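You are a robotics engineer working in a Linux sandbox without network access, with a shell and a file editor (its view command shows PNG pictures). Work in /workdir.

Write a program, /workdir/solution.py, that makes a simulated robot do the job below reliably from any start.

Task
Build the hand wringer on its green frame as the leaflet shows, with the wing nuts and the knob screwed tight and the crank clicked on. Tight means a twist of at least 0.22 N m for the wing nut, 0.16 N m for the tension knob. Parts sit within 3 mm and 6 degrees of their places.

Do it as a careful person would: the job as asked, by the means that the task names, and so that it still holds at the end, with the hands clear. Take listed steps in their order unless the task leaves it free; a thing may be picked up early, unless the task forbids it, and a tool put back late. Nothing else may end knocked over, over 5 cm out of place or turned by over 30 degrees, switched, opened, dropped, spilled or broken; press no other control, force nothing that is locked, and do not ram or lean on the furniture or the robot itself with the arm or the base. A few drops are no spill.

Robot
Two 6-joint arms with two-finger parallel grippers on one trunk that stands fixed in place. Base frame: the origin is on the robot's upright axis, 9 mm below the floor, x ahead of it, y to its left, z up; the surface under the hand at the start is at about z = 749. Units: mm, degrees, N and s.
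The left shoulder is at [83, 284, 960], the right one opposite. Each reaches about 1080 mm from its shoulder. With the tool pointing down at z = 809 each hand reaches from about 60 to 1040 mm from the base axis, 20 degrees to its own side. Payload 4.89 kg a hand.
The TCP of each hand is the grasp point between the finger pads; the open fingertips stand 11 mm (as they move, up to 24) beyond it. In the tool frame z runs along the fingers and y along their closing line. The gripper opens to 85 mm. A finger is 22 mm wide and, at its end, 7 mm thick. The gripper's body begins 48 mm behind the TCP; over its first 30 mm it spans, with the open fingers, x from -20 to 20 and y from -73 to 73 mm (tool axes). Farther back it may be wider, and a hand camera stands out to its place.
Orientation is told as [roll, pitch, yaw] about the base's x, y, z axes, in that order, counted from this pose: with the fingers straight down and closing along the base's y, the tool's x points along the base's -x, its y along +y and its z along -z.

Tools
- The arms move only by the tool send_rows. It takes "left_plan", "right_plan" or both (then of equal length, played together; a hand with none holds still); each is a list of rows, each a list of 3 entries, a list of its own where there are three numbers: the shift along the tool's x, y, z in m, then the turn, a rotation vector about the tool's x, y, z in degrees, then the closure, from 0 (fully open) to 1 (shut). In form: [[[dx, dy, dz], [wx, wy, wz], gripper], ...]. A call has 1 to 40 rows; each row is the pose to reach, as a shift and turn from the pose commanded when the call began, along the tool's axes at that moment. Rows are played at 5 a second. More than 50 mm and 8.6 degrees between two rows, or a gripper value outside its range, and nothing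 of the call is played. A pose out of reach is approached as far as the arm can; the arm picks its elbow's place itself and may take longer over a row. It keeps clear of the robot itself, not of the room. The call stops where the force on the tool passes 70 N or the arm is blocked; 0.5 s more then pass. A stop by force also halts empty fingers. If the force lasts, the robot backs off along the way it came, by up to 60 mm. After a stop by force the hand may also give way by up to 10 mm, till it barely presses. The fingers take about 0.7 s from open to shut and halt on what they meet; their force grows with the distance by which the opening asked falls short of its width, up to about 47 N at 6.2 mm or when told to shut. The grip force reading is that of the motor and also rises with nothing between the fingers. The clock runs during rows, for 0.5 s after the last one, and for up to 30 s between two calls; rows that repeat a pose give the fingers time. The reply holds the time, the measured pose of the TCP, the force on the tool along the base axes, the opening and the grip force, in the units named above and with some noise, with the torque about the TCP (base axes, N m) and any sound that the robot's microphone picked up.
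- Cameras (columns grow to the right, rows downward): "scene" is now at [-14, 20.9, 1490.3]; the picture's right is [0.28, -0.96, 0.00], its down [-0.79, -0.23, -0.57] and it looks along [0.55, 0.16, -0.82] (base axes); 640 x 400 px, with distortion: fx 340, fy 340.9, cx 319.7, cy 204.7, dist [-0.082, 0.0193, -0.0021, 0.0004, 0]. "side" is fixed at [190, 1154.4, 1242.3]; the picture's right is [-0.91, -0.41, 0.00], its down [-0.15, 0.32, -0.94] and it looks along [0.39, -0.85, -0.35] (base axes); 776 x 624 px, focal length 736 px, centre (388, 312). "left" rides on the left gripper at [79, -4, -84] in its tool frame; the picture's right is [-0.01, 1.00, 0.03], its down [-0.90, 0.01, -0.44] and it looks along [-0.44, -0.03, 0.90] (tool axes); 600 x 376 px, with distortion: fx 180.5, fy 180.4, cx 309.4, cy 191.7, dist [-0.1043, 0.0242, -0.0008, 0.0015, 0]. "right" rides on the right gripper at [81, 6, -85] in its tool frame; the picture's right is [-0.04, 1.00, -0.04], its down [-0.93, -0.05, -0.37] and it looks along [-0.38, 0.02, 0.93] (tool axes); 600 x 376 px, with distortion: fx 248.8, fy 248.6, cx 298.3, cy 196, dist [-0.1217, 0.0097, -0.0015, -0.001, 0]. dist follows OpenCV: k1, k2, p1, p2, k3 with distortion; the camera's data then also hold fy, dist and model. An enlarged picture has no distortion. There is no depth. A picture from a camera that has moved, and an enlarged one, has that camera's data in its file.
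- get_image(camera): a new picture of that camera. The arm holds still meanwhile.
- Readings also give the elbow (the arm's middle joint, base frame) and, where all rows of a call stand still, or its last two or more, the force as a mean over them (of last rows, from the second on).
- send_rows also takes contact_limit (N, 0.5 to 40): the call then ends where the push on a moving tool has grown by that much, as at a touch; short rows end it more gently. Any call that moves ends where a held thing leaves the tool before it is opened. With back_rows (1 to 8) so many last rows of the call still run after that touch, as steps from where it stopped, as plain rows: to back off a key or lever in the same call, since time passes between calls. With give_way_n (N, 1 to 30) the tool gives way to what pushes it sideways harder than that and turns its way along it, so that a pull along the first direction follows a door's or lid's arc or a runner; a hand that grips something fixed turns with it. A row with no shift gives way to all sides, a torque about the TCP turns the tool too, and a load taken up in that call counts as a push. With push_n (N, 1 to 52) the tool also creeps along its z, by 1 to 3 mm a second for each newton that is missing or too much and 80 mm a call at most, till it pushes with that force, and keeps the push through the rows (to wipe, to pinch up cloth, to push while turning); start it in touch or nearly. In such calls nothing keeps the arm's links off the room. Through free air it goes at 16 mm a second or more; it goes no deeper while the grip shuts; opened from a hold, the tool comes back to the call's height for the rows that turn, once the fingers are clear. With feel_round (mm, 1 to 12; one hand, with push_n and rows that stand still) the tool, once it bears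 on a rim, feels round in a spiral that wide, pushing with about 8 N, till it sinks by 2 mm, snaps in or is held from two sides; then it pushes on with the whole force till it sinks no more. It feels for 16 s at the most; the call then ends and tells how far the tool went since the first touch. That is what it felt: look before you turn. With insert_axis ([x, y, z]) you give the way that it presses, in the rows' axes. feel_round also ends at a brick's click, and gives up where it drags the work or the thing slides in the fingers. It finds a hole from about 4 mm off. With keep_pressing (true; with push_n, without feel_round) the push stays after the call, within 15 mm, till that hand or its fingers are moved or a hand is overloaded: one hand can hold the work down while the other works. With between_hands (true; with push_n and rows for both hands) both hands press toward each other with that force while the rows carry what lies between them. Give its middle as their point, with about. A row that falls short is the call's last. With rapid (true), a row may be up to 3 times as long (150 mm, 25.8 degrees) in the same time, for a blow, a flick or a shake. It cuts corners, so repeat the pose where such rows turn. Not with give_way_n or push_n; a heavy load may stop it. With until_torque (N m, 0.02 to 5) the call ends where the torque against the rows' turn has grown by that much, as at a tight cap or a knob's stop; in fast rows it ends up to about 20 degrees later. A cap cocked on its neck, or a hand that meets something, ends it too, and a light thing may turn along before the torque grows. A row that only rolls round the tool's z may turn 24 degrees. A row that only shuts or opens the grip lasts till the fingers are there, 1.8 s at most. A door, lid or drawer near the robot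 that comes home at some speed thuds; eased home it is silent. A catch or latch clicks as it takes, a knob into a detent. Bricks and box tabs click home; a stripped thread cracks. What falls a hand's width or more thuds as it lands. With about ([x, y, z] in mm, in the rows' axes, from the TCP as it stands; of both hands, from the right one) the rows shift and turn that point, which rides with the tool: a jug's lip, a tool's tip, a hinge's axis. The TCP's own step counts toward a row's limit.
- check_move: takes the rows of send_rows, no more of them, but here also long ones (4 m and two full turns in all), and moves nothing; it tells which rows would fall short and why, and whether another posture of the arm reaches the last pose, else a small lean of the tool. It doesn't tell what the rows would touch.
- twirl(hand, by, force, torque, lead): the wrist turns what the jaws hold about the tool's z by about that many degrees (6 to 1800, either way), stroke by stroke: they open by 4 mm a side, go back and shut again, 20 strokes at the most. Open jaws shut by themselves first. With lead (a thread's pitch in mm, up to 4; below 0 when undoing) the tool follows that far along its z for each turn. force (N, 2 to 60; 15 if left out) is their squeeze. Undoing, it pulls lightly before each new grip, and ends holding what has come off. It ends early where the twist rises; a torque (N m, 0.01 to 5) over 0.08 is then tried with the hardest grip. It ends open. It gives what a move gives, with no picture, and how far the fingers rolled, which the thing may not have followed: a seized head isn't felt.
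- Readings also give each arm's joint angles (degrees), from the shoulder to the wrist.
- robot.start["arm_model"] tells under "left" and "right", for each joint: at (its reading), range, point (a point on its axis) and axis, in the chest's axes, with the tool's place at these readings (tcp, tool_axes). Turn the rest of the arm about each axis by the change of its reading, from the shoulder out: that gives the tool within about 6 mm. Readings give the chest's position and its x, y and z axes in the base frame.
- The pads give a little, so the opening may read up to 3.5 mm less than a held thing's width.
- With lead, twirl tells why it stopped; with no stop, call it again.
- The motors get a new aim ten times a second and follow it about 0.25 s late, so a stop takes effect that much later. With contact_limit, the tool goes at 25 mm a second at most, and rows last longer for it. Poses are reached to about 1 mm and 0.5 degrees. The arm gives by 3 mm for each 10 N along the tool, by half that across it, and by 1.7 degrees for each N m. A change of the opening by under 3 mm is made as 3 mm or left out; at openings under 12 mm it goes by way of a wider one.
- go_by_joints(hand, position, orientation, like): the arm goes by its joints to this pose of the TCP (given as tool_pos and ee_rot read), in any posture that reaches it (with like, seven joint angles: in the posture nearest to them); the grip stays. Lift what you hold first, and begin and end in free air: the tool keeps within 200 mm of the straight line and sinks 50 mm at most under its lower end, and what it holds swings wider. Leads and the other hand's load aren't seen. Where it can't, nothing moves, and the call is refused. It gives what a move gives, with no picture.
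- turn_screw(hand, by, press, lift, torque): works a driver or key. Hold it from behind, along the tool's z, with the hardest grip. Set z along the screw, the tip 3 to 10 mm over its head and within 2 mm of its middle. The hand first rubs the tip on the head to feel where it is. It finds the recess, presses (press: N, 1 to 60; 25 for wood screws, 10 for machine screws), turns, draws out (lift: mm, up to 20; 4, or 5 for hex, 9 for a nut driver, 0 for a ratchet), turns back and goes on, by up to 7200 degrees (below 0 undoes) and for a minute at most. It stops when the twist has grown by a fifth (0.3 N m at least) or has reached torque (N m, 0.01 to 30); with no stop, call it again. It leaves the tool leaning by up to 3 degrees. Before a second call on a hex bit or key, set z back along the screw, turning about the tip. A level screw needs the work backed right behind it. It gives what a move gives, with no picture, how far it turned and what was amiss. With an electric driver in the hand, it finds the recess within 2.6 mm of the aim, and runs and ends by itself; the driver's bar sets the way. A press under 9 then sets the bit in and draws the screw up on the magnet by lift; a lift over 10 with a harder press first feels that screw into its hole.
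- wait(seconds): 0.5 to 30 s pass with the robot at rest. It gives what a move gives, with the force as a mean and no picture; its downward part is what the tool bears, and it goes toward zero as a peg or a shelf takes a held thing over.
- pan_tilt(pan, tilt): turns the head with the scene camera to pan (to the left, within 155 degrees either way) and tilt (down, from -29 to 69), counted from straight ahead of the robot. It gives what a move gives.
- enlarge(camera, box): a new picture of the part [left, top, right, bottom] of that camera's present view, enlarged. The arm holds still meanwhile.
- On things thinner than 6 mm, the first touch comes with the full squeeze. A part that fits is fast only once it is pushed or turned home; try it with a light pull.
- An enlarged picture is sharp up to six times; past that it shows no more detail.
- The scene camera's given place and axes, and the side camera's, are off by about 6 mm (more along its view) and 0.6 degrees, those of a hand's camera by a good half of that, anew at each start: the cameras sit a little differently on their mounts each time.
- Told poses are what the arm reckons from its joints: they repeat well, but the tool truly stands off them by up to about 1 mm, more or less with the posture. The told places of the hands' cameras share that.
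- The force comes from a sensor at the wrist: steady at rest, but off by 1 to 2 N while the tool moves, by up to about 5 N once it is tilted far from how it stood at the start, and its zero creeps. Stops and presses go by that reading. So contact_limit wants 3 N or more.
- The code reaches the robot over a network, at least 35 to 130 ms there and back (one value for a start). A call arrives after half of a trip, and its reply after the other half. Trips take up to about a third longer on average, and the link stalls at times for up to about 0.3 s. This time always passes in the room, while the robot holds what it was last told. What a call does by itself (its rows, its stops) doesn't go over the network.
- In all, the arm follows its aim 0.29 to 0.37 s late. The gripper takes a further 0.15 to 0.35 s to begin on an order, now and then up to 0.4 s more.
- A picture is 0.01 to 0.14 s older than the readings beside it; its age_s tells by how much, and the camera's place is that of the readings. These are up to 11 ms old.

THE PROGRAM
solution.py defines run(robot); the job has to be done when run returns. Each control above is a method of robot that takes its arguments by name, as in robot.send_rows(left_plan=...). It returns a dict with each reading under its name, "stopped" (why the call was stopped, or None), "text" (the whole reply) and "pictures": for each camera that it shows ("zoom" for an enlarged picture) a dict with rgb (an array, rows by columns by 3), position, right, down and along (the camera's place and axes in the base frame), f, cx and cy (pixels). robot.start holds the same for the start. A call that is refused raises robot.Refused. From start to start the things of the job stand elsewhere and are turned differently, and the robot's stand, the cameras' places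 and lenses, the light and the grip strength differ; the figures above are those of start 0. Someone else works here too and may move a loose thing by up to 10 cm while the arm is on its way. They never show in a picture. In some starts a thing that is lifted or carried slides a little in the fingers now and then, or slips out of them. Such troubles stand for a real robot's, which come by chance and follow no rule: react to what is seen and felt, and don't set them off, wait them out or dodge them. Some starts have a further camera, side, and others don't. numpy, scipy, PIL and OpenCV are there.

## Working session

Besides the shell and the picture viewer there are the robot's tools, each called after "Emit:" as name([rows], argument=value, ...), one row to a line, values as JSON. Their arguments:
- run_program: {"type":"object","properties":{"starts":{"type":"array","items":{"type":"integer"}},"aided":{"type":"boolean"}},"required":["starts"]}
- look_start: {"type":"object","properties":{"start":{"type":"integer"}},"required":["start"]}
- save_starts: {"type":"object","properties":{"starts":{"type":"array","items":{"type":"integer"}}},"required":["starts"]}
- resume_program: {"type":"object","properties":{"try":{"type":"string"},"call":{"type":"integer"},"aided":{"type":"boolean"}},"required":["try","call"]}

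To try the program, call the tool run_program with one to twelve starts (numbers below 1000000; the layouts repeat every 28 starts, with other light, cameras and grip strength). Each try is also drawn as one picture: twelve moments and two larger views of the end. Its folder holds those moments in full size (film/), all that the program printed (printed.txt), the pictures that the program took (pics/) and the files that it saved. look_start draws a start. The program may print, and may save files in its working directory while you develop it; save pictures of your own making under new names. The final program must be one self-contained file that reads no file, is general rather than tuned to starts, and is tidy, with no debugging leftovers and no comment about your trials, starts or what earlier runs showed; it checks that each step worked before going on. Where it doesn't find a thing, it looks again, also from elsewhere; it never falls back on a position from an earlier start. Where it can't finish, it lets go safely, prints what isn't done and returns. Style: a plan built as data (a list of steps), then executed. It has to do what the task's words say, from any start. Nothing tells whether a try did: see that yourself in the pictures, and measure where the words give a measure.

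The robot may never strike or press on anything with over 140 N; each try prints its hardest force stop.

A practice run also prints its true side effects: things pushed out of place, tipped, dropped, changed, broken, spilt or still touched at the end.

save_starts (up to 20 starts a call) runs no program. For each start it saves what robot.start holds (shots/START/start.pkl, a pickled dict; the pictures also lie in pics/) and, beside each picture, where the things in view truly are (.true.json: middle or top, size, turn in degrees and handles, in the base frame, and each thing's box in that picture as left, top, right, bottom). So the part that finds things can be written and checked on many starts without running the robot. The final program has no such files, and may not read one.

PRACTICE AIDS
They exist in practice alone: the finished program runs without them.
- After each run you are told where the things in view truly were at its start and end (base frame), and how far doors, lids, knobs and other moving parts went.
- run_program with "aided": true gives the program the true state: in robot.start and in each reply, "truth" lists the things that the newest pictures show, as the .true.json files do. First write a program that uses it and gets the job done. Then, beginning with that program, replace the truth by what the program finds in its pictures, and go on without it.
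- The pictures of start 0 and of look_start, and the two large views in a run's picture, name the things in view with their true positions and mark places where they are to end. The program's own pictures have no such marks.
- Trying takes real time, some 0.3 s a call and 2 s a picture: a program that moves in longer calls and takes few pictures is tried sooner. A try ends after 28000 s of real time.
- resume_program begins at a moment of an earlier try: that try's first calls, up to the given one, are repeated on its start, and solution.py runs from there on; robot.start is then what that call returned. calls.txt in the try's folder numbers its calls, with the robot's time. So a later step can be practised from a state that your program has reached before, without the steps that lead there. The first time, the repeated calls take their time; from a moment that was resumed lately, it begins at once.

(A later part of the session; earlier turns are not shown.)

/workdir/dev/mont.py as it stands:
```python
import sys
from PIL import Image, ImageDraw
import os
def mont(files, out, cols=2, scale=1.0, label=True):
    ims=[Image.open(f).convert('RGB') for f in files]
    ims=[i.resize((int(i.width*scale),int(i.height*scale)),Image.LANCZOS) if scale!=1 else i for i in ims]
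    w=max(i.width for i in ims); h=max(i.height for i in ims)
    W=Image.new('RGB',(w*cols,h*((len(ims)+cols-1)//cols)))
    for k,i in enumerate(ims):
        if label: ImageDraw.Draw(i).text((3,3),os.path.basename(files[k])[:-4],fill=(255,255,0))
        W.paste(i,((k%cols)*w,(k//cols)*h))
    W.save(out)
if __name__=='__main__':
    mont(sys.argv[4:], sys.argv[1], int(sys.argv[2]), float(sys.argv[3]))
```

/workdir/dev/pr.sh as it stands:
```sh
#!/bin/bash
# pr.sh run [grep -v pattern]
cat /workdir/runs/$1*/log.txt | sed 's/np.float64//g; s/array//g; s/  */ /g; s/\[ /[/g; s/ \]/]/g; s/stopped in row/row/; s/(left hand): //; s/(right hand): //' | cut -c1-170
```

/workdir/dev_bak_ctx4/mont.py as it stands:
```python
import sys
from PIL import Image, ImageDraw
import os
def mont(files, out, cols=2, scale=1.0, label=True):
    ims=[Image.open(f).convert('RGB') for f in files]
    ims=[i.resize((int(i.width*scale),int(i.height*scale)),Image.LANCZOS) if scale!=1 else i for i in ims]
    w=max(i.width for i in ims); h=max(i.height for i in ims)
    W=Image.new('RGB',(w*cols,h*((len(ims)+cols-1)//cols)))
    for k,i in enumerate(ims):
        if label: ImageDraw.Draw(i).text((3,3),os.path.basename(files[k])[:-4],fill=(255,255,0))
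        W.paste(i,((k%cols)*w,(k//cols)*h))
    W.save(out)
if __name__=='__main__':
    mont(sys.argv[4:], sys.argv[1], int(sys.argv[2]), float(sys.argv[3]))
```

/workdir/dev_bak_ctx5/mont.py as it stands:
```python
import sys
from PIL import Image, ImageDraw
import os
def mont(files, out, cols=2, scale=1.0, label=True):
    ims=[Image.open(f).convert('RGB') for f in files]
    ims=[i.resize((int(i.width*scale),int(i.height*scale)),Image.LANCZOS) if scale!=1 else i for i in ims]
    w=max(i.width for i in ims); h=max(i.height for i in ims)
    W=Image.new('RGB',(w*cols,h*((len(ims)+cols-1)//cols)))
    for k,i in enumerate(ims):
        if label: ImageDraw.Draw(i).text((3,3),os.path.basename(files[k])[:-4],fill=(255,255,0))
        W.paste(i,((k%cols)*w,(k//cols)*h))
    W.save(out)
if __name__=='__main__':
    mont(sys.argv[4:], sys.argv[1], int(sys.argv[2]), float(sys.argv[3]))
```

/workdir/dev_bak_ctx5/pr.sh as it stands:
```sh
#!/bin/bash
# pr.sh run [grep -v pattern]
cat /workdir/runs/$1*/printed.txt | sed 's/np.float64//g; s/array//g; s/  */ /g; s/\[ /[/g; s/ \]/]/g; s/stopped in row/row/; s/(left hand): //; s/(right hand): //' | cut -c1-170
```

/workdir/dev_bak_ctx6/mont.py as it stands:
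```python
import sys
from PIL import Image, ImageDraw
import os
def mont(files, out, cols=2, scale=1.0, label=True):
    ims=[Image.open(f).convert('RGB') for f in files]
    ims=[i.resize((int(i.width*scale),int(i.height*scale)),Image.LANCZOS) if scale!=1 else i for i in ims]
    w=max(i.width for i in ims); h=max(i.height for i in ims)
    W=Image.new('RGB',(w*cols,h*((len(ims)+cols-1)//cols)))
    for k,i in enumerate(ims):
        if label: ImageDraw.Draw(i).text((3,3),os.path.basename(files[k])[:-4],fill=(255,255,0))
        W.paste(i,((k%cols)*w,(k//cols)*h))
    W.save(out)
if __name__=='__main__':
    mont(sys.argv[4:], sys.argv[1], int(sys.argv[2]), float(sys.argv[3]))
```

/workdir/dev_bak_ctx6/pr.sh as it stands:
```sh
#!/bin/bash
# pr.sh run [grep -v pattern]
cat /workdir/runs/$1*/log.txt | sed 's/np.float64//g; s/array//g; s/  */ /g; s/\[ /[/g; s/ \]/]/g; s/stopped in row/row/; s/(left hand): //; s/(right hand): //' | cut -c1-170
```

Emit:
run_program(starts=[31,32,33,37], aided=true)

```text
start 31: the program ran to its end; ended at 1357 s after 598 calls; force stops 0; side effects: none; picture: runs/030_start31/film.png
truly, at the start (base frame, mm): drip pan middle [489.0, 112.0, 748.0], turned 98.0 degrees; pale bearing block middle [647.0, 363.0, 749.0], turned -135.0 degrees; dark bearing block middle [618.0, -84.0, 754.0], turned -20.0 degrees; coil spring middle [370.0, -363.0, 751.0], turned 17.0 degrees; feed board middle [582.0, -194.0, 743.0], turned -9.0 degrees; pale bearing block middle [336.0, -43.0, 749.0], turned -142.0 degrees; dark bearing block middle [355.0, -146.0, 754.0], turned -43.0 degrees; coil spring middle [395.0, -231.0, 751.0], turned 116.0 degrees; feed board middle [520.0, -265.0, 743.0], turned -11.0 degrees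; grey roller middle [679.0, 472.0, 768.0], turned 75.0 degrees; white roller middle [682.0, 555.0, 768.0], turned 74.0 degrees; pressure bar middle [674.0, 198.0, 743.0], turned 95.0 degrees; top bridge middle [373.0, 162.0, 747.0], turned -98.0 degrees; gear guard middle [484.0, 396.0, 791.0], turned -139.0 degrees; wing nut middle [485.0, 536.0, 746.0], turned 6.0 degrees; wing nut middle [433.0, 8.0, 746.0], turned 97.0 degrees
truly, at the end (base frame, mm): drip pan middle [582.0, 162.0, 756.0], turned 86.0 degrees; pale bearing block middle [589.0, 267.0, 807.0], turned -94.0 degrees; dark bearing block middle [575.0, 57.0, 882.0], turned -94.0 degrees; coil spring middle [575.0, 58.0, 902.0], turned 32.0 degrees; feed board middle [642.0, 158.0, 823.0], turned 86.0 degrees; pale bearing block middle [575.0, 58.0, 807.0], turned -94.0 degrees; dark bearing block middle [589.0, 267.0, 882.0], turned 86.0 degrees; coil spring middle [589.0, 267.0, 902.0], turned -174.0 degrees; feed board middle [522.0, 165.0, 823.0], turned 86.0 degrees; grey roller middle [582.0, 160.0, 819.0], turned -4.0 degrees; white roller middle [583.0, 170.0, 864.0], turned -4.0 degrees; pressure bar middle [582.0, 162.0, 922.0], turned -94.0 degrees; top bridge middle [581.0, 161.0, 945.0], turned -94.0 degrees; gear guard middle [591.0, 294.0, 841.0], turned -94.0 degrees; wing nut middle [563.0, 268.0, 958.0], turned -67.0 degrees; wing nut middle [601.0, 55.0, 958.0], turned 82.0 degrees
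Fitting the wing nut: the fingers did not close on the wing nut.
Fitting the wing nut: the fingers did not close on the wing nut.
Fitting the wing nut: the fingers did not close on the wing nut.
The wringer is built.

start 32: the program ran to its end; ended at 233 s after 92 calls; force stops 0; side effects: none; picture: runs/030_start32/film.png
truly, at the start (base frame, mm): drip pan middle [448.0, 164.0, 758.0], turned -106.0 degrees; pale bearing block middle [355.0, 509.0, 758.0], turned -123.0 degrees; dark bearing block middle [376.0, -91.0, 764.0], turned 20.0 degrees; coil spring middle [340.0, 2.0, 761.0], turned 130.0 degrees; feed board middle [518.0, -214.0, 753.0], turned 165.0 degrees; pale bearing block middle [683.0, 94.0, 758.0], turned 149.0 degrees; dark bearing block middle [744.0, 283.0, 764.0], turned 68.0 degrees; coil spring middle [648.0, -42.0, 761.0], turned -151.0 degrees; feed board middle [479.0, -347.0, 753.0], turned 164.0 degrees; grey roller middle [608.0, 635.0, 777.0], turned -94.0 degrees; white roller middle [613.0, 554.0, 777.0], turned -94.0 degrees; pressure bar middle [591.0, 431.0, 753.0], turned 15.0 degrees; top bridge middle [342.0, 156.0, 757.0], turned -91.0 degrees; gear guard middle [432.0, 316.0, 801.0], turned -23.0 degrees; wing nut middle [487.0, -2.0, 756.0], turned -151.0 degrees; wing nut middle [493.0, 59.0, 756.0], turned -31.0 degrees
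truly, at the end (base frame, mm): drip pan middle [504.0, 145.0, 766.0], turned 40.0 degrees; pale bearing block middle [355.0, 509.0, 758.0], turned -123.0 degrees; dark bearing block middle [376.0, -91.0, 764.0], turned 20.0 degrees; coil spring middle [340.0, 2.0, 761.0], turned 130.0 degrees; feed board middle [518.0, -214.0, 753.0], turned 165.0 degrees; pale bearing block middle [683.0, 94.0, 758.0], turned 149.0 degrees; dark bearing block middle [744.0, 283.0, 764.0], turned 68.0 degrees; coil spring middle [648.0, -42.0, 761.0], turned -151.0 degrees; feed board middle [479.0, -347.0, 753.0], turned 164.0 degrees; grey roller middle [608.0, 635.0, 777.0], turned -94.0 degrees; white roller middle [613.0, 554.0, 777.0], turned -94.0 degrees; pressure bar middle [591.0, 431.0, 753.0], turned 15.0 degrees; top bridge middle [342.0, 156.0, 757.0], turned -91.0 degrees; gear guard middle [432.0, 316.0, 801.0], turned -23.0 degrees; wing nut middle [487.0, -2.0, 756.0], turned -151.0 degrees; wing nut middle [493.0, 59.0, 756.0], turned -31.0 degrees
Fitting the drip pan: the drip pan slipped from the fingers.
Fitting the drip pan: there is no room to take the drip pan.
Fitting the drip pan: there is no room to take the drip pan.
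Fitting the drip pan: there is no room to take the drip pan.
Fitting the drip pan: there is no room to take the drip pan.
Fitting the drip pan: there is no room to take the drip pan.
Fitting the drip pan: there is no room to take the drip pan.
Not fitted: drip pan, pale bearing block, pale bearing block, grey roller, white roller, dark bearing block, dark bearing block, coil spring, coil spring, pressure bar, gear guard, top bridge, wing nut, wing nut, tension knob, feed board, feed board, crank.

start 33: the program ran to its end; ended at 1307 s after 658 calls; force stops 0; side effects: none; picture: runs/030_start33/film.png
truly, at the start (base frame, mm): drip pan middle [466.0, 215.0, 757.0], turned 92.0 degrees; pale bearing block middle [315.0, -352.0, 757.0], turned -33.0 degrees; dark bearing block middle [381.0, -20.0, 763.0], turned -30.0 degrees; coil spring middle [384.0, -139.0, 760.0], turned 46.0 degrees; feed board middle [565.0, -168.0, 752.0], turned 6.0 degrees; pale bearing block middle [669.0, 55.0, 757.0], turned -14.0 degrees; dark bearing block middle [556.0, 347.0, 763.0], turned -16.0 degrees; coil spring middle [449.0, 70.0, 760.0], turned -21.0 degrees; feed board middle [719.0, 362.0, 752.0], turned 146.0 degrees; grey roller middle [456.0, 583.0, 777.0], turned -91.0 degrees; white roller middle [472.0, 504.0, 777.0], turned -91.0 degrees; pressure bar middle [497.0, -313.0, 752.0], turned 172.0 degrees; top bridge middle [356.0, 155.0, 756.0], turned -94.0 degrees; gear guard middle [361.0, 357.0, 800.0], turned 159.0 degrees; wing nut middle [413.0, -107.0, 755.0], turned -170.0 degrees; wing nut middle [309.0, -79.0, 755.0], turned 6.0 degrees
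truly, at the end (base frame, mm): drip pan middle [573.0, 137.0, 765.0], turned -94.0 degrees; pale bearing block middle [581.0, 242.0, 815.0], turned -94.0 degrees; dark bearing block middle [565.0, 32.0, 891.0], turned -95.0 degrees; coil spring middle [564.0, 33.0, 910.0], turned 70.0 degrees; feed board middle [633.0, 132.0, 832.0], turned 86.0 degrees; pale bearing block middle [564.0, 32.0, 815.0], turned -94.0 degrees; dark bearing block middle [582.0, 242.0, 891.0], turned 86.0 degrees; coil spring middle [581.0, 242.0, 910.0], turned 2.0 degrees; feed board middle [512.0, 141.0, 832.0], turned 86.0 degrees; grey roller middle [574.0, 135.0, 828.0], turned -4.0 degrees; white roller middle [574.0, 145.0, 873.0], turned -4.0 degrees; pressure bar middle [574.0, 137.0, 930.0], turned -95.0 degrees; top bridge middle [573.0, 137.0, 954.0], turned -94.0 degrees; gear guard middle [584.0, 269.0, 850.0], turned -95.0 degrees; wing nut middle [555.0, 243.0, 967.0], turned -74.0 degrees; wing nut middle [591.0, 30.0, 974.0], turned 63.0 degrees
Fitting the gear guard: the gear guard does not go in as it is held.
Fitting the gear guard: the gear guard slipped from the fingers.
Fitting the gear guard: the gear guard slipped from the fingers.
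Fitting the gear guard: the gear guard slipped from the fingers.
Fitting the gear guard: the fingers did not close on the gear guard.
Fitting the wing nut: the wing nut has to be taken in another way.
Fitting the wing nut: the wing nut is not screwed down.
Fitting the wing nut: the wing nut slipped from the fingers.
Fitting the wing nut: the wing nut slipped from the fingers.
Fitting the wing nut: there is no room to take the wing nut.
Fitting the wing nut: there is no room to take the wing nut.
Fitting the wing nut: there is no room to take the wing nut.
Fitting the wing nut: there is no room to take the wing nut.
Fitting the wing nut: there is no room to take the wing nut.
Fitting the tension knob: there is no room to take the tension knob.
Fitting the tension knob: there is no room to take the tension knob.
The wringer is built.

start 37: the program ran to its end; ended at 1015 s after 477 calls; force stops 0; side effects: none; picture: runs/030_start37/film.png
truly, at the start (base frame, mm): drip pan middle [709.0, 173.0, 756.0], turned -90.0 degrees; pale bearing block middle [564.0, 257.0, 756.0], turned -64.0 degrees; dark bearing block middle [679.0, -38.0, 762.0], turned 102.0 degrees; coil spring middle [604.0, -135.0, 759.0], turned -72.0 degrees; feed board middle [851.0, -229.0, 751.0], turned -174.0 degrees; pale bearing block middle [612.0, -42.0, 756.0], turned -64.0 degrees; dark bearing block middle [650.0, -218.0, 762.0], turned -162.0 degrees; coil spring middle [729.0, -115.0, 759.0], turned 165.0 degrees; feed board middle [855.0, 369.0, 751.0], turned -12.0 degrees; grey roller middle [729.0, 498.0, 776.0], turned 102.0 degrees; white roller middle [703.0, 574.0, 776.0], turned 102.0 degrees; pressure bar middle [897.0, -362.0, 751.0],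 turned 138.0 degrees; top bridge middle [580.0, 106.0, 755.0], turned -87.0 degrees; gear guard middle [582.0, 363.0, 799.0], turned -89.0 degrees; wing nut middle [732.0, -13.0, 754.0], turned -30.0 degrees; wing nut middle [682.0, -382.0, 754.0], turned 162.0 degrees
truly, at the end (base frame, mm): drip pan middle [810.0, 120.0, 766.0], turned 94.0 degrees; pale bearing block middle [802.0, 229.0, 814.0], turned -86.0 degrees; dark bearing block middle [802.0, 228.0, 890.0], turned 93.0 degrees; coil spring middle [815.0, 19.0, 909.0], turned -2.0 degrees; feed board middle [851.0, -229.0, 751.0], turned -174.0 degrees; pale bearing block middle [816.0, 19.0, 814.0], turned -86.0 degrees; dark bearing block middle [816.0, 19.0, 890.0], turned -86.0 degrees; coil spring middle [802.0, 229.0, 909.0], turned -174.0 degrees; feed board middle [748.0, 120.0, 831.0], turned -86.0 degrees; grey roller middle [810.0, 121.0, 827.0], turned 4.0 degrees; white roller middle [808.0, 130.0, 872.0], turned 4.0 degrees; pressure bar middle [809.0, 123.0, 929.0], turned -86.0 degrees; top bridge middle [809.0, 123.0, 953.0], turned -86.0 degrees; gear guard middle [801.0, 256.0, 849.0], turned -86.0 degrees; wing nut middle [842.0, 21.0, 973.0], turned 33.0 degrees; wing nut middle [776.0, 227.0, 966.0], turned 161.0 degrees
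Fitting the coil spring: the fingers did not close on the coil spring.
Fitting the wing nut: no hand gets over the wing nut.
Fitting the wing nut: no hand gets over the wing nut.
Fitting the wing nut: no hand gets over the wing nut.
Fitting the wing nut: no hand gets over the wing nut.
Fitting the wing nut: no hand gets over the wing nut.
Fitting the wing nut: no hand gets over the wing nut.
Fitting the wing nut: no hand gets over the wing nut.
Fitting the feed board: no hand gets to the place of the feed board.
Fitting the feed board: no hand gets to the place of the feed board.
Fitting the crank: there is no room to take the crank.
Fitting the crank: there is no room to take the crank.
The wringer is built.
```

```bash
cd /workdir/dev; ./pr.sh 030_start31 | sed -n '/DONE top bridge/,$p' | grep -v "^ turn " | cut -c1-150 | sed -n '1,200p' | awk '/DONE wing nut/{n++} n>=2 || /grip|Fitting|found|locate/' ; ./pr.sh 030_start31 | sed -n '/== tension/,$p' | grep "^ turn "
```

```text
 locate wing nut left 0.96 [0.29 -1.09 -0.55 0.25 1. -15.59]
 grip False 40.0 39.8 [-0.42 0.13 -0.54 0.19 0.05 -0.02] [0.7 0. 1.5]
 locate wing nut left 1.0 [0.26 -0.7 -0.91 -0.02 0.75 -0.38]
 locate wing nut right 0.96 [1.54 0.88 -0.46 -0.52 -2.45 -13.57]
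 grip False 40.0 39.8 [0.4 0.08 -0.26 0.1 -0.21 0.08] [0.5 -0.2 -0.7]
 locate wing nut right 0.95 [-0.47 0.67 -0.38 0.07 -1.4 -2.]
 locate wing nut left 0.93 [-1.57 -0.08 0.51 -0. 0.2 20.22]
 grip False 0.0 39.8 [0.02 0.21 -0.17 0.1 -0.17 -0.] [0.6 0.1 0.8]
Fitting the wing nut: the fingers did not close on the wing nut.
found again wing nut 0.76 [405.33 64.31 745.94] [-0.34 0.94 0.]
 locate wing nut right 0.97 [0.4 -0.6 -1.07 -0.01 -0. 0.46]
 grip False 17.3 39.8 [-0.39 0.03 0.05 -0.14 0.08 0.22] [0.7 -0.3 0.3]
Fitting the wing nut: the fingers did not close on the wing nut.
found again wing nut 0.73 [452.74 96.17 746.] [0.38 0.92 0.]
 locate wing nut right 0.94 [0.3 -0.32 0.19 -0.34 -0.81 -2.62]
 grip False 16.9 39.8 [-1.32 -0.14 -1.13 -0.01 -0.15 -0.2] [0. -0.4 3.3]
Fitting the wing nut: the fingers did not close on the wing nut.
found again wing nut 0.68 [437.44 88.57 747.75] [-0. -0. 1.]
 locate wing nut left 0.98 [-0.64 -0.43 -0.03 0.01 -0.01 0.44]
 grip False 40.0 39.8 [0.16 -0.42 -0.26 -0.11 0.21 0.28] [0.1 -0.6 1.1]
 locate wing nut left 0.96 [0.7 0.06 -0.7 0. 0. 0.01]
DONE wing nut 444 1003.7 971 76
 MISS 445 [-3.11 -1.13 1.35 0.1 -0.1 0.2] True [0.1 -0.5 0.8] [-68.3, -12.5, 0.0, 105.0, 92.5, 89.9, -23.4] 
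 locate tension knob right 0.82 [-0.19 -1.1 2.99 0.04 0.09 0.27]
 grip False 38.9 38 [0.15 -0.15 0.22 0.02 -0.12 -0.31] [0.9 -1.4 -0.1]
 locate tension knob right 0.74 [0.55 -0.27 -0.59 -0.13 -0.22 2.13]
== tension knob right 2.47 (([35.97, -8.68, 0.]), 76.43497192322138)
 in hand [0.65, 0.54, 0.54, 0.65, 0.64, 0.65] 0.8 [-1.32 -0.28 2.09 0.23 -0.56 -0.08 0.28] 
 guide 0.93 [1.16 -0.3 -0.33 -0. -0. -0.02]
 feed False [-0.57 0.81 9.22 -0.01 0.28 -57.88] [-1.8 -3.2 -1.3] [0.32 0.19 0.13] None
 MISS 460 [2.22 0.26 -1.2 0.01 0.25 0.09] True [-4.6 -4.2 -1.6] [41.0, 28.4, 0.0, 91.2, 155.1, 98.4, 12.1] 
 turned [-1.57 2.33 7.32 0.03 0.29 -108.03] [-4.6 -4.2 -1.6] [0.15 0.27 0.12]
 MISS 461 [2.31 0.17 -1.15 0.01 0.15 0.09] True [1.3 -0.4 -0.4] [41.0, 28.3, 0.0, 91.3, 155.2, 98.4, 12.1] 
 let go 52.6 [1.3 -0.4 -0.4] None
 MISS 462 [-2.31 -0.23 0.41 0. 0.01 0.] True [1.9 -0.8 -0.7] [41.7, 22.7, 0.0, 93.1, 151.2, 98.7, 12.6] 
 MISS 463 [-0.42 1.13 3.95 -0.4 -0.2 0.1] True [-0.2 -0.1 -0.2] [-68.6, -13.0, 0.0, 105.7, 92.8, 89.5, -23.5] 
 seen 0.66 [2.35 -1.71 10.23 0.01 0.05 -30.53] 
 MISS 470 [1.42 -2.03 -0.39 0.17 0.23 0.11] True [-2.6 7.8 2.2] [13.1, 13.4, 0.0, 95.6, 109.0, 90.3, -135.4] 
 MISS 471 [1.52 -2.2 -0.49 0.17 0.23 0.41] True [-0.1 -0.8 1.1] [13.1, 13.4, 0.0, 95.7, 109.1, 90.3, -135.7] 
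 MISS 472 [1.13 1.63 0.27 -0.36 -0.03 -0.28] True [0.1 -0.3 0.8] [13.2, 13.6, 0.0, 95.4, 108.8, 90.0, 164.7] 
 seen 0.81 [2.58 -1.75 7.59 -0.05 0.03 -145.5] 
 seen 0.8 [2.51 -1.58 6.26 -0.07 0.12 -145.24] 
 seen 0.76 [2.63 -1.52 4.85 -0.06 0.13 -145.27] 
 seen 0.8 [2.76 -1.49 3.78 -0.02 0.16 -145.58] 
 MISS 490 [5.31 -0.7 -0.54 0.17 0.9 -0.23] True [-1.5 0.5 1.4] [13.1, 13.5, 0.0, 95.9, 108.4, 90.1, -10.6] 
 more [-3.7 0.71 5.57 -0.02 1.03 -20.73] F [-3.3 -0.6 1.2] T [0.1 -0.02 0.15] gap 38.9 -11.2 1135.9 
 more [-3.65 0.86 5.57 0.1 1.01 -22.53] F [-0.6 -0.1 1.] T [0.07 -0.07 0.16] gap 38.9 -13.0 1136.9 
 more [-3.64 0.99 5.57 0.11 1.01 -24.33] F [-0.9 2.5 1.2] T [0.12 -0.01 0.2] gap 38.9 -14.7 1137.9 
 more [-3.63 1.03 5.57 0.13 1.01 -26.53] F [-0.7 3. 0.5] T [0.06 0.01 0.21] gap 38.9 -16.9 1138.9 
 more [-3.52 1.17 5.47 0.15 1. -28.23] F [-0.9 2.4 0.7] T [0.09 0. 0.23] gap 38.9 -18.7 1139.8 
 more [-3.51 1.31 5.47 0.17 1. -30.23] F [-0.9 2.3 0.7] T [0.11 -0.02 0.26] gap 38.9 -20.7 1140.8 
 seen 0.7 [-3.84 1.04 5.39 0.07 1.02 -31.08] 
DONE tension knob 499 1144.0 1111 78
 MISS 500 [-2.05 -0.92 1.55 0. -0.1 0.1] True [-0.1 -0.5 0.3] [-68.3, -12.7, 0.0, 105.2, 92.6, 90.0, -23.4] 
 MISS 501 [-2.86 1.07 -3.06 -0.4 -0.4 0.34] True [0.3 -0.1 -0.8] [2.5, 5.6, 0.0, 118.0, 124.0, 89.7, 13.3] 
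 locate feed board right 0.99 [-0.79 0.22 -0.85 0.01 -0. 0.04]
 grip False 51.8 52 [-0.26 0.02 -0.11 -0.1 0.19 -0.02] [-0.3 -1.2 0.6]
 locate feed board right 0.97 [-0.82 0.24 -0.66 -0. -0. 0.14]
== feed board right 0.0 22
 in hand [0.92, 0.92, 0.92, 0.92, 0.92, 0.92] 0.97 [0.15 -0.12 0.6 -0.1 -0.24 0.09 -0.06] TRUE[-1.2 0.1 -0.2]
 in hand [0.93, 0.93, 0.93, 0.93, 0.93, 0.93] 0.99 [0.01 0.04 -0. -0.15 0.05 -0.02 -0.01] TRUE[-1.5 1. 0.4]
 guide 0.86 [0.93 0.41 0. -0. 0. -0.01]
 touch True [-0.17 -0.27 -2.02] [-0.02 -0.15 -0.05] [0. 0.1 3.] [-0.15 0.29 -0.08]
 let go 58.0 [1. -0.5 0.9] None
 seated 1.0 0.57 [-0.02 -0.44 0.05 -0.19 0.06 0.01] TRUE[-1. 1. -0.2]
 MISS 522 [0.83 -0.34 2.53 -0.15 0.18 0.12] True [-0.3 -0.1 0.1] [18.7, 14.1, 0.0, 133.5, 176.4, 99.4, -77.4] 
 pressed -2.68 [-0.1 0. 1.8] (([-0., -30., 0.]), -93.56502807677862)
 seated 1.0 0.47 [-0.44 0.06 -0.43 0.27 -0.09 -0.07] TRUE[-0. 0. -0.2]
DONE feed board 526 1208.1 1164 81
 locate feed board right 0.99 [-0.22 0.08 -0.73 -0.01 0. -0.08]
 grip False 51.8 52 [0.12 0.72 -0.34 0.21 -0.12 -0.12] [0.7 -1. -0.7]
 locate feed board right 0.97 [0.01 0.01 -0.46 0.02 0. 0.13]
== feed board right 1.0 22
 in hand [0.91, 0.91, 0.91, 0.86, 0.91, 0.91] 0.97 [0.04 0.04 0.77 -0.02 -0.25 0.01 0.01] TRUE[0. 0.2 -0.2]
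 guide 0.91 [0.52 -0.37 0.05 0.01 0.01 -0.05]
 touch True [0.16 0.5 -1.94] [0.24 0.12 0.04] [-0.4 -2.4 -0.4] [0.47 0.07 -0.07]
 let go 58.0 [-0.2 -1.2 -2.2] None
 seated 1.0 1.01 [0.69 0.25 -0.2 0.23 -0.38 -0.17] TRUE[0.2 0.5 -0.2]
 MISS 545 [-0.64 0.49 -1.95 0. -0.3 0.1] True [1.1 -0.8 -1.8] [-68.5, -13.0, 0.0, 105.0, 92.2, 89.9, -23.3] 
 pressed -1.9 [-0.2 -0.6 2.9] (([21.21, 21.21, -0.]), -93.56502807677862)
 seated 0.99 0.87 [-0.16 0.83 -0.27 0.02 -0.42 0.02] TRUE[0.2 0.5 -0.2]
DONE feed board 550 1269.1 1221 84
 MISS 552 [0.36 -2.41 -0.54 0.18 0.1 0.06] True [0.6 -0.9 -0.8] [6.7, 24.7, 0.0, 113.8, 146.8, 40.6, -79.3] 
 square [0.29, 0.29, 0.32, 0.78, 0.78, 0.78, 0.78, 0.78, 0.78] [-0.37 -0.66 -0.26 -0.08 7.09 -0.02]
 locate crank right 0.97 [-1.19 -0.9 0.36 0.01 0.01 1.32]
 grip False 25.6 26 [-0.01 -0.31 0.07 -0.1 -0.09 0.18] [1.1 -1.5 -1.3]
 locate crank right 0.88 [1.52 0.44 0.05 0.02 -0. -0.22]
== crank right 0.0 [-0.37 -121.16 81.74 -0.08 7.09 -0.02]
 in hand [0.72, 0.72, 0.72, 0.72, 0.72, 0.72] 0.94 [-0.35 0.22 0.51 -0.09 -0.77 -0.16 0.23] 
 in hand [0.74, 0.68, 0.74, 0.74, 0.74, 0.74] 0.92 [-0.21 -0.01 0.32 0.1 -0.09 0. 0.14] 
 square [0.0] [0. 0. -0. -0. -0. 0.]
 feed False [0.06 -1.5 -0.14 0.43 -0.11 0.25] [0.8 -5.1 -1.4] [0.44 0.1 0.16] None
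 let go 38.5 [-0.2 -0.8 -1.3] None
 seated 0.43 0.75 [-0.67 -0.07 0.24 0.12 -0.06 0.37] 
before [-0.15 -30.08 0.01] F [0.58 -1.27 -1.7] T [0.38 0.02 0.07] gap 0.0 
touch [0.5 -1.88 0.11] F [-0.01 -1.5 -1.2] T [0.34 -0.05 0.01] gap 0.0 row 16 (r 
push [0.28 -1.6 0.11] F [0.65 -3.97 -1.2] T [0.33 -0.03 0.02] gap 0.0 
push [0.28 -1.5 0.11] F [0.69 -4.57 -0.9] T [0.31 -0.04 0.01] gap 0.0 
 MISS 577 [1.34 0.29 -1.67 0.04 0.2 0.1] True [-1.2 -7.7 -1.1] [11.8, 33.5, 0.0, 114.4, 162.5, 47.2, -68.7] 
push [0.05 -1.01 0.31] F [-0.72 -7.76 -1.1] T [0.28 -0.02 0.05] gap 0.0 
 MISS 578 [1.68 0.03 -2.01 -0.06 0.3 0.1] True [-1.6 -9.5 -1.2] [11.9, 33.5, 0.0, 114.2, 162.3, 47.2, -68.7] 
push [0.31 -0.49 0.31] F [-1.01 -9.58 -1.2] T [0.29 0. 0.07] gap 0.0 
 MISS 579 [2.1 -0.05 -2.43 -0.06 0.3 0.1] True [-1.4 -10.2 -1.2] [11.9, 33.5, 0.0, 114.1, 162.3, 47.3, -68.6] 
push [0.39 -0.09 0.31] F [-0.76 -10.27 -1.2] T [0.3 0.03 0.09] gap 0.0 
 MISS 580 [2.09 -0.17 -2.14 -0.06 0.3 0.1] True [-1.5 -11. -1.2] [12.1, 33.6, 0.0, 114.0, 162.4, 47.3, -68.4] 
push [0.51 1.12 0.11] F [-0.81 -11.07 -1.2] T [0.29 -0.02 0.04] gap 0.0 
 MISS 581 [2.58 -0.36 -2.63 0.01 0.4 0.17] True [-2.3 -13.8 -0.9] [12.1, 33.6, 0.0, 113.9, 162.3, 47.4, -68.4] 
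push [0.7 1.44 0.11] F [-1.44 -13.92 -0.9] T [0.25 -0.03 0.03] gap 0.0 
 MISS 582 [3.29 -0.36 -3.34 0.01 0.4 0.17] True [-2.1 -13.5 -1.1] [12.1, 33.6, 0.0, 113.9, 162.3, 47.4, -68.3] 
push [0.7 1.44 0.11] F [-1.26 -13.6 -1.1] T [0.26 -0.01 0.04] gap 0.0 
 MISS 583 [3.85 -0.35 -4.05 0.01 0.5 0.17] True [-2.3 -16.7 -0.8] [12.2, 33.6, 0.0, 113.9, 162.3, 47.5, -68.3] 
push [0.69 1.54 0.21] F [-1.26 -16.81 -0.8] T [0.19 -0.01 0.04] gap 0.0 
 MISS 584 [4.49 -0.34 -4.68 0.08 0.5 0.25] True [-1.9 -19.7 -0.8] [12.2, 33.6, 0.0, 113.9, 162.3, 47.6, -68.2] clock: 1331.9
left_tool_pos: [330.8, 740.4, 1118.3]
left_ee_rot: [0.2, 0.3, 45.0]
left_contact_force: [-0.3, -0.3, 0.1]
left_mean force: [-0.12, -0.27, 0.22]
left_wrist_torque: [0.05, -0.04, 0.01]
lef
push [0.68 1.64 0.21] F [-0.67 -19.78 -0.8] T [0.17 0.02 0.06] gap 0.0 
 MISS 585 [5.06 -0.14 -5.54 0.08 0.6 0.25] True [-2.5 -22.5 -1.] [12.3, 33.5, 0.0, 113.9, 162.3, 47.7, -68.1] clock: 1333.3
left_tool_pos: [330.8, 740.3, 1118.4]
left_ee_rot: [0.2, 0.3, 45.0]
left_contact_force: [-0.2, -0.2, 0.4]
left_mean force: [-0.13, -0.28, 0.26]
left_wrist_torque: [0.04, -0.04, 0.0]
left
push [0.48 1.62 0.41] F [-1.1 -22.61 -1.] T [0.16 -0.05 0.] gap 0.0 
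 MISS 586 [5.62 -0.24 -6.24 -0.02 0.7 0.25] True [-4.3 -26.7 -0.9] [12.3, 33.5, 0.0, 113.8, 162.0, 47.8, -68.1] clock: 1334.7
left_tool_pos: [330.8, 740.2, 1118.5]
left_ee_rot: [0.2, 0.3, 45.0]
left_contact_force: [-0.1, -0.4, 0.4]
left_mean force: [-0.09, -0.31, 0.25]
left_wrist_torque: [0.07, -0.03, 0.0]
left
push [0.58 1.73 0.51] F [-2.63 -26.92 -0.9] T [0.17 -0.02 0.06] gap 0.0 
 MISS 587 [6.26 -0.33 -6.87 0.05 0.8 0.32] True [-4.2 -29.5 -1.3] [12.3, 33.5, 0.0, 113.7, 162.0, 47.9, -68.1] clock: 1336.0
left_tool_pos: [330.8, 740.1, 1118.5]
left_ee_rot: [0.2, 0.3, 45.0]
left_contact_force: [-0.1, -0.2, 0.4]
left_mean force: [-0.07, -0.27, 0.26]
left_wrist_torque: [0.04, -0.01, 0.0]
left
push [0.67 1.83 0.51] F [-2.36 -29.7 -1.3] T [0.16 -0.01 0.06] gap 0.0 
 MISS 588 [6.89 -0.33 -7.65 0.05 0.9 0.32] True [-3.8 -31.9 -0.9] [12.4, 33.5, 0.0, 113.7, 162.0, 48.0, -68.0] clock: 1337.4
left_tool_pos: [330.8, 740.1, 1118.6]
left_ee_rot: [0.2, 0.3, 45.0]
left_contact_force: [-0.2, -0.5, 0.2]
left_mean force: [-0.1, -0.3, 0.28]
left_wrist_torque: [0.09, -0.03, 0.01]
left_
push [0.67 1.83 0.61] F [-1.81 -32.07 -0.9] T [0.05 0.03 0.09] gap 0.0 
 MISS 589 [7.53 -0.22 -8.29 0.05 1. 0.32] True [-3.6 -34.5 -1.] [12.4, 33.4, 0.0, 113.7, 162.0, 48.1, -67.9] clock: 1338.8
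left_tool_pos: [330.8, 740.0, 1118.6]
 turn [2.51 1.05 9.56 0.17 0.33 -144.93] F [-2.6 7.8 2.2] T [0.27 0.08 0.] gap 38.9 -135.4 1072.6 
 turn [2.51 1.15 8.26 0.17 0.33 -144.73] F [-1.7 4.7 1.4] T [0. -0.04 0.01] gap 38.9 -135.2 1088.5 
 turn [2.5 1.21 6.86 0.3 0.37 -144.63] F [1.3 7.7 0.9] T [-0.15 -0.04 0.] gap 38.9 -135.1 1104.7 
 turn [2.21 1.13 5.76 0.17 0.33 -144.83] F [-2. 6.6 1.1] T [0.19 -0.22 0.01] gap 38.9 -135.3 1121.1 
 turn [-3.75 0.7 5.57 0.08 1.01 -20.13] F [-1.5 0.5 1.4] T [0.13 -0.03 -0.17] gap 38.9 -10.6 1134.9 row 17 the torque grew by the amount 
```

View /workdir/runs/030_start31/film.png

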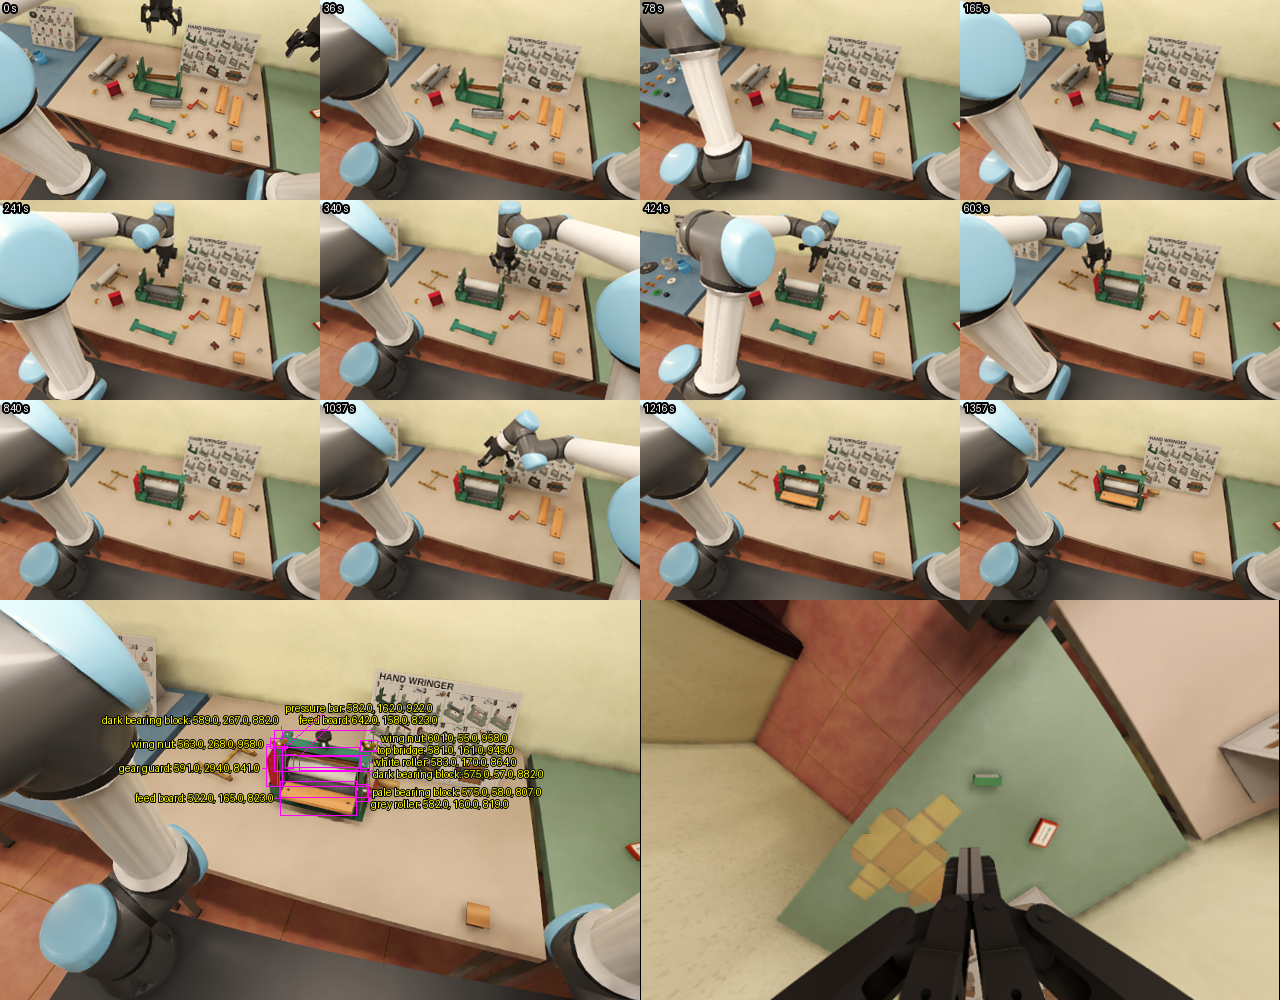

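```bash
cd /workdir/dev; cat > pr.sh <<'E'
#!/bin/bash
cat /workdir/runs/$1*/log.txt | grep -v "MISS\|^lef" | sed 's/np.float64//g; s/array//g; s/  */ /g; s/\[ /[/g; s/ \]/]/g; s/stopped in row/row/; s/(left hand): //; s/(right hand): //' | cut -c1-170
E
./pr.sh 030_start31 | tail -7; grep HEARD ../runs/030*/log.txt; echo; ./pr.sh 030_start33 | sed -n '/ square/,$p' | cut -c1-100; ls ../runs/030_start31/*.jpg | tail -22
```

```text
push [0.67 1.83 0.61] F [-1.81 -32.07 -0.9] T [0.05 0.03 0.09] gap 0.0 
push [0.56 1.93 0.61] F [-1.45 -34.66 -1.] T [0.02 0.03 0.07] gap 0.0 
push [0.76 2.04 0.71] F [-3.61 -38.6 -1.4] T [0.03 0.01 0.09] gap 0.0 
 HEARD 591 snap
push [1.1 2.96 0.41] F [-2.73 -36.64 -1.3] T [0.08 0.02 0.09] gap 0.0 snap
DONE crank 594 1345.1 1388 86
The wringer is built.
../runs/030_start31/log.txt:  HEARD 591 snap
../runs/030_start32/log.txt:  HEARD 58 thud
../runs/030_start33/log.txt:  HEARD 100 thud
../runs/030_start33/log.txt:  HEARD 325 thud
../runs/030_start33/log.txt:  HEARD 651 snap

 square [0.26, 0.29, 0.19, 0.61, 0.73, 0.73, 0.73, 0.73, 0.73] [0.51 -0.57 -0.65 -0.08 9.21 0.03]
 locate crank right 0.97 [0.98 -0.08 0.11 0.01 0. -0.04]
 grip False 25.6 26 [-0.19 0.17 0.16 0.01 0.12 -0.18] [-0.1 -1.6 -0.1]
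 locate crank right 0.88 [-1. 0.64 0.07 0. -0.01 -0.45]
== crank right 0.0 [0.51 -121.07 81.35 -0.08 9.21 0.03]
 in hand [0.72, 0.72, 0.63, 0.72, 0.72, 0.72] 0.86 [-0.28 -0.8 -0.49 2.17 -0.28 -0.13 0.28] 
 in hand [0.76, 0.76, 0.76, 0.76, 0.76, 0.76] 0.93 [-0.16 -0.08 0.04 0.57 -0.39 0.03 0.11] 
 square [0.0] [0. -0. 0. -0. -0. 0.]
 feed True [-0.71 -13.98 0.09 0.02 0.34 0.32] [0. -0.5 -1.1] [0.08 -0.01 0.01] None
 in hand [0.76, 0.75, 0.75, 0.75, 0.75, 0.76] 0.93 [-0.01 0.01 0. 0.1 -0.03 -0.27 0.] 
 feed True [1.62 -12.96 -0.07 -0.43 0.14 0.5] [1. -2.3 -1.4] [0.21 0.05 0.] None
 in hand [0.75, 0.75, 0.75, 0.75, 0.75, 0.75] 0.92 [0.1 0.01 0.02 0.11 0.06 -0.3 -0.06] 
 feed True [-0.68 -13.33 -0.3 -0.05 0.24 0.07] [1. -3.3 -0.2] [0.27 -0.07 -0.02] None
 in hand [0.75, 0.4, 0.75, 0.75, 0.75, 0.75] 0.94 [0.02 -0.03 -0.04 0.02 -0.04 0.07 -0.01] 
 feed False [0.31 -0.24 1.17 0.09 -0.28 0.02] [-0.5 -1.5 -1.9] [0.19 -0.07 -0.01] None
 let go 38.4 [-0.2 -1.3 -0.8] None
 seated 0.39 2.64 [0.4 -0.72 0.09 0.52 0.21 -1.19] 
before [0.01 -29.53 -0.03] F [1.99 0.17 -0.8] T [0.15 0.15 0.21] gap 0.0 
touch [0.19 -0.21 0.07] F [1.08 -2.02 0.] T [0.18 0.06 0.11] gap 0.0 
push [-0.12 1.07 0.37] F [0.86 -2.94 -0.1] T [0.13 0.01 0.06] gap 0.0 
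push [-0.12 1.17 0.37] F [-0.24 -4.24 1.2] T [0.12 0.05 0.12] gap 0.0 
push [0.17 1.29 0.37] F [-0.44 -6.56 -0.2] T [0.08 0.05 0.11] gap 0.0 
push [0.16 1.39 0.37] F [-0.5 -9.38 -0.2] T [0.06 0.03 0.09] gap 0.0 
push [0.15 1.49 0.37] F [-0.66 -12.1 2.2] T [0.05 0.03 0.1] gap 0.0 
push [0.04 1.58 0.47] F [-0.03 -14.86 -0.2] T [0.01 0.01 0.07] gap 0.0 
push [0.05 1.48 0.47] F [-2.1 -18.75 2.4] T [0.04 0.05 0.14] gap 0.0 
le
push [0.04 1.58 0.47] F [-2.25 -21.67 2.1] T [0. 0.08 0.14] gap 0.0 
push [0.04 1.58 0.47] F [-2.26 -21.57 2.] T [0.02 0.07 0.14] gap 0.0 
le
push [-0.07 1.68 0.47] F [-1.81 -24.45 2.3] T [-0.02 0.05 0.12] gap 0.0 
push [0.02 1.78 0.57] F [-4.21 -28.06 2.4] T [-0.05 0.06 0.17] gap 0.0 
 HEARD 651 snap
push [0.04 2.79 0.37] F [-3.12 -29.07 3.] T [-0.08 0.11 0.19] gap 0.0 snap
DONE crank 654 1294.9 1355 112
The wringer is built.
../runs/030_start31/d507_locate_feed_board.jpg
../runs/030_start31/d510_held_feed_board.jpg
../runs/030_start31/d512_held_feed_board.jpg
../runs/030_start31/d516_hooked.jpg
../runs/030_start31/d519_seated_feed_board.jpg
../runs/030_start31/d526_seated_feed_board.jpg
../runs/030_start31/d529_locate_feed_board.jpg
../runs/030_start31/d533_locate_feed_board.jpg
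../runs/030_start31/d536_held_feed_board.jpg
../runs/030_start31/d540_hooked.jpg
../runs/030_start31/d543_seated_feed_board.jpg
../runs/030_start31/d550_seated_feed_board.jpg
../runs/030_start31/d553_square.jpg
../runs/030_start31/d555_locate_crank.jpg
../runs/030_start31/d559_locate_crank.jpg
../runs/030_start31/d562_held_crank.jpg
../runs/030_start31/d564_held_crank.jpg
../runs/030_start31/d564_square.jpg
../runs/030_start31/d567_on.jpg
../runs/030_start31/d570_seated_crank.jpg
../runs/030_start31/d573_press.jpg
../runs/030_start31/d594_pressed.jpg
```

```bash
cd /workdir; R=runs/030_start31; python3 dev/mont.py /tmp/m.png 3 0.8 $R/d553_square.jpg $R/d564_held_crank.jpg $R/d567_on.jpg $R/d570_seated_crank.jpg $R/d594_pressed.jpg $R/d516_hooked.jpg $(ls $R/*held_tension* $R/*gauge_tension* | sed -n '1p;2p;$p')
```

```text
(no output)
```

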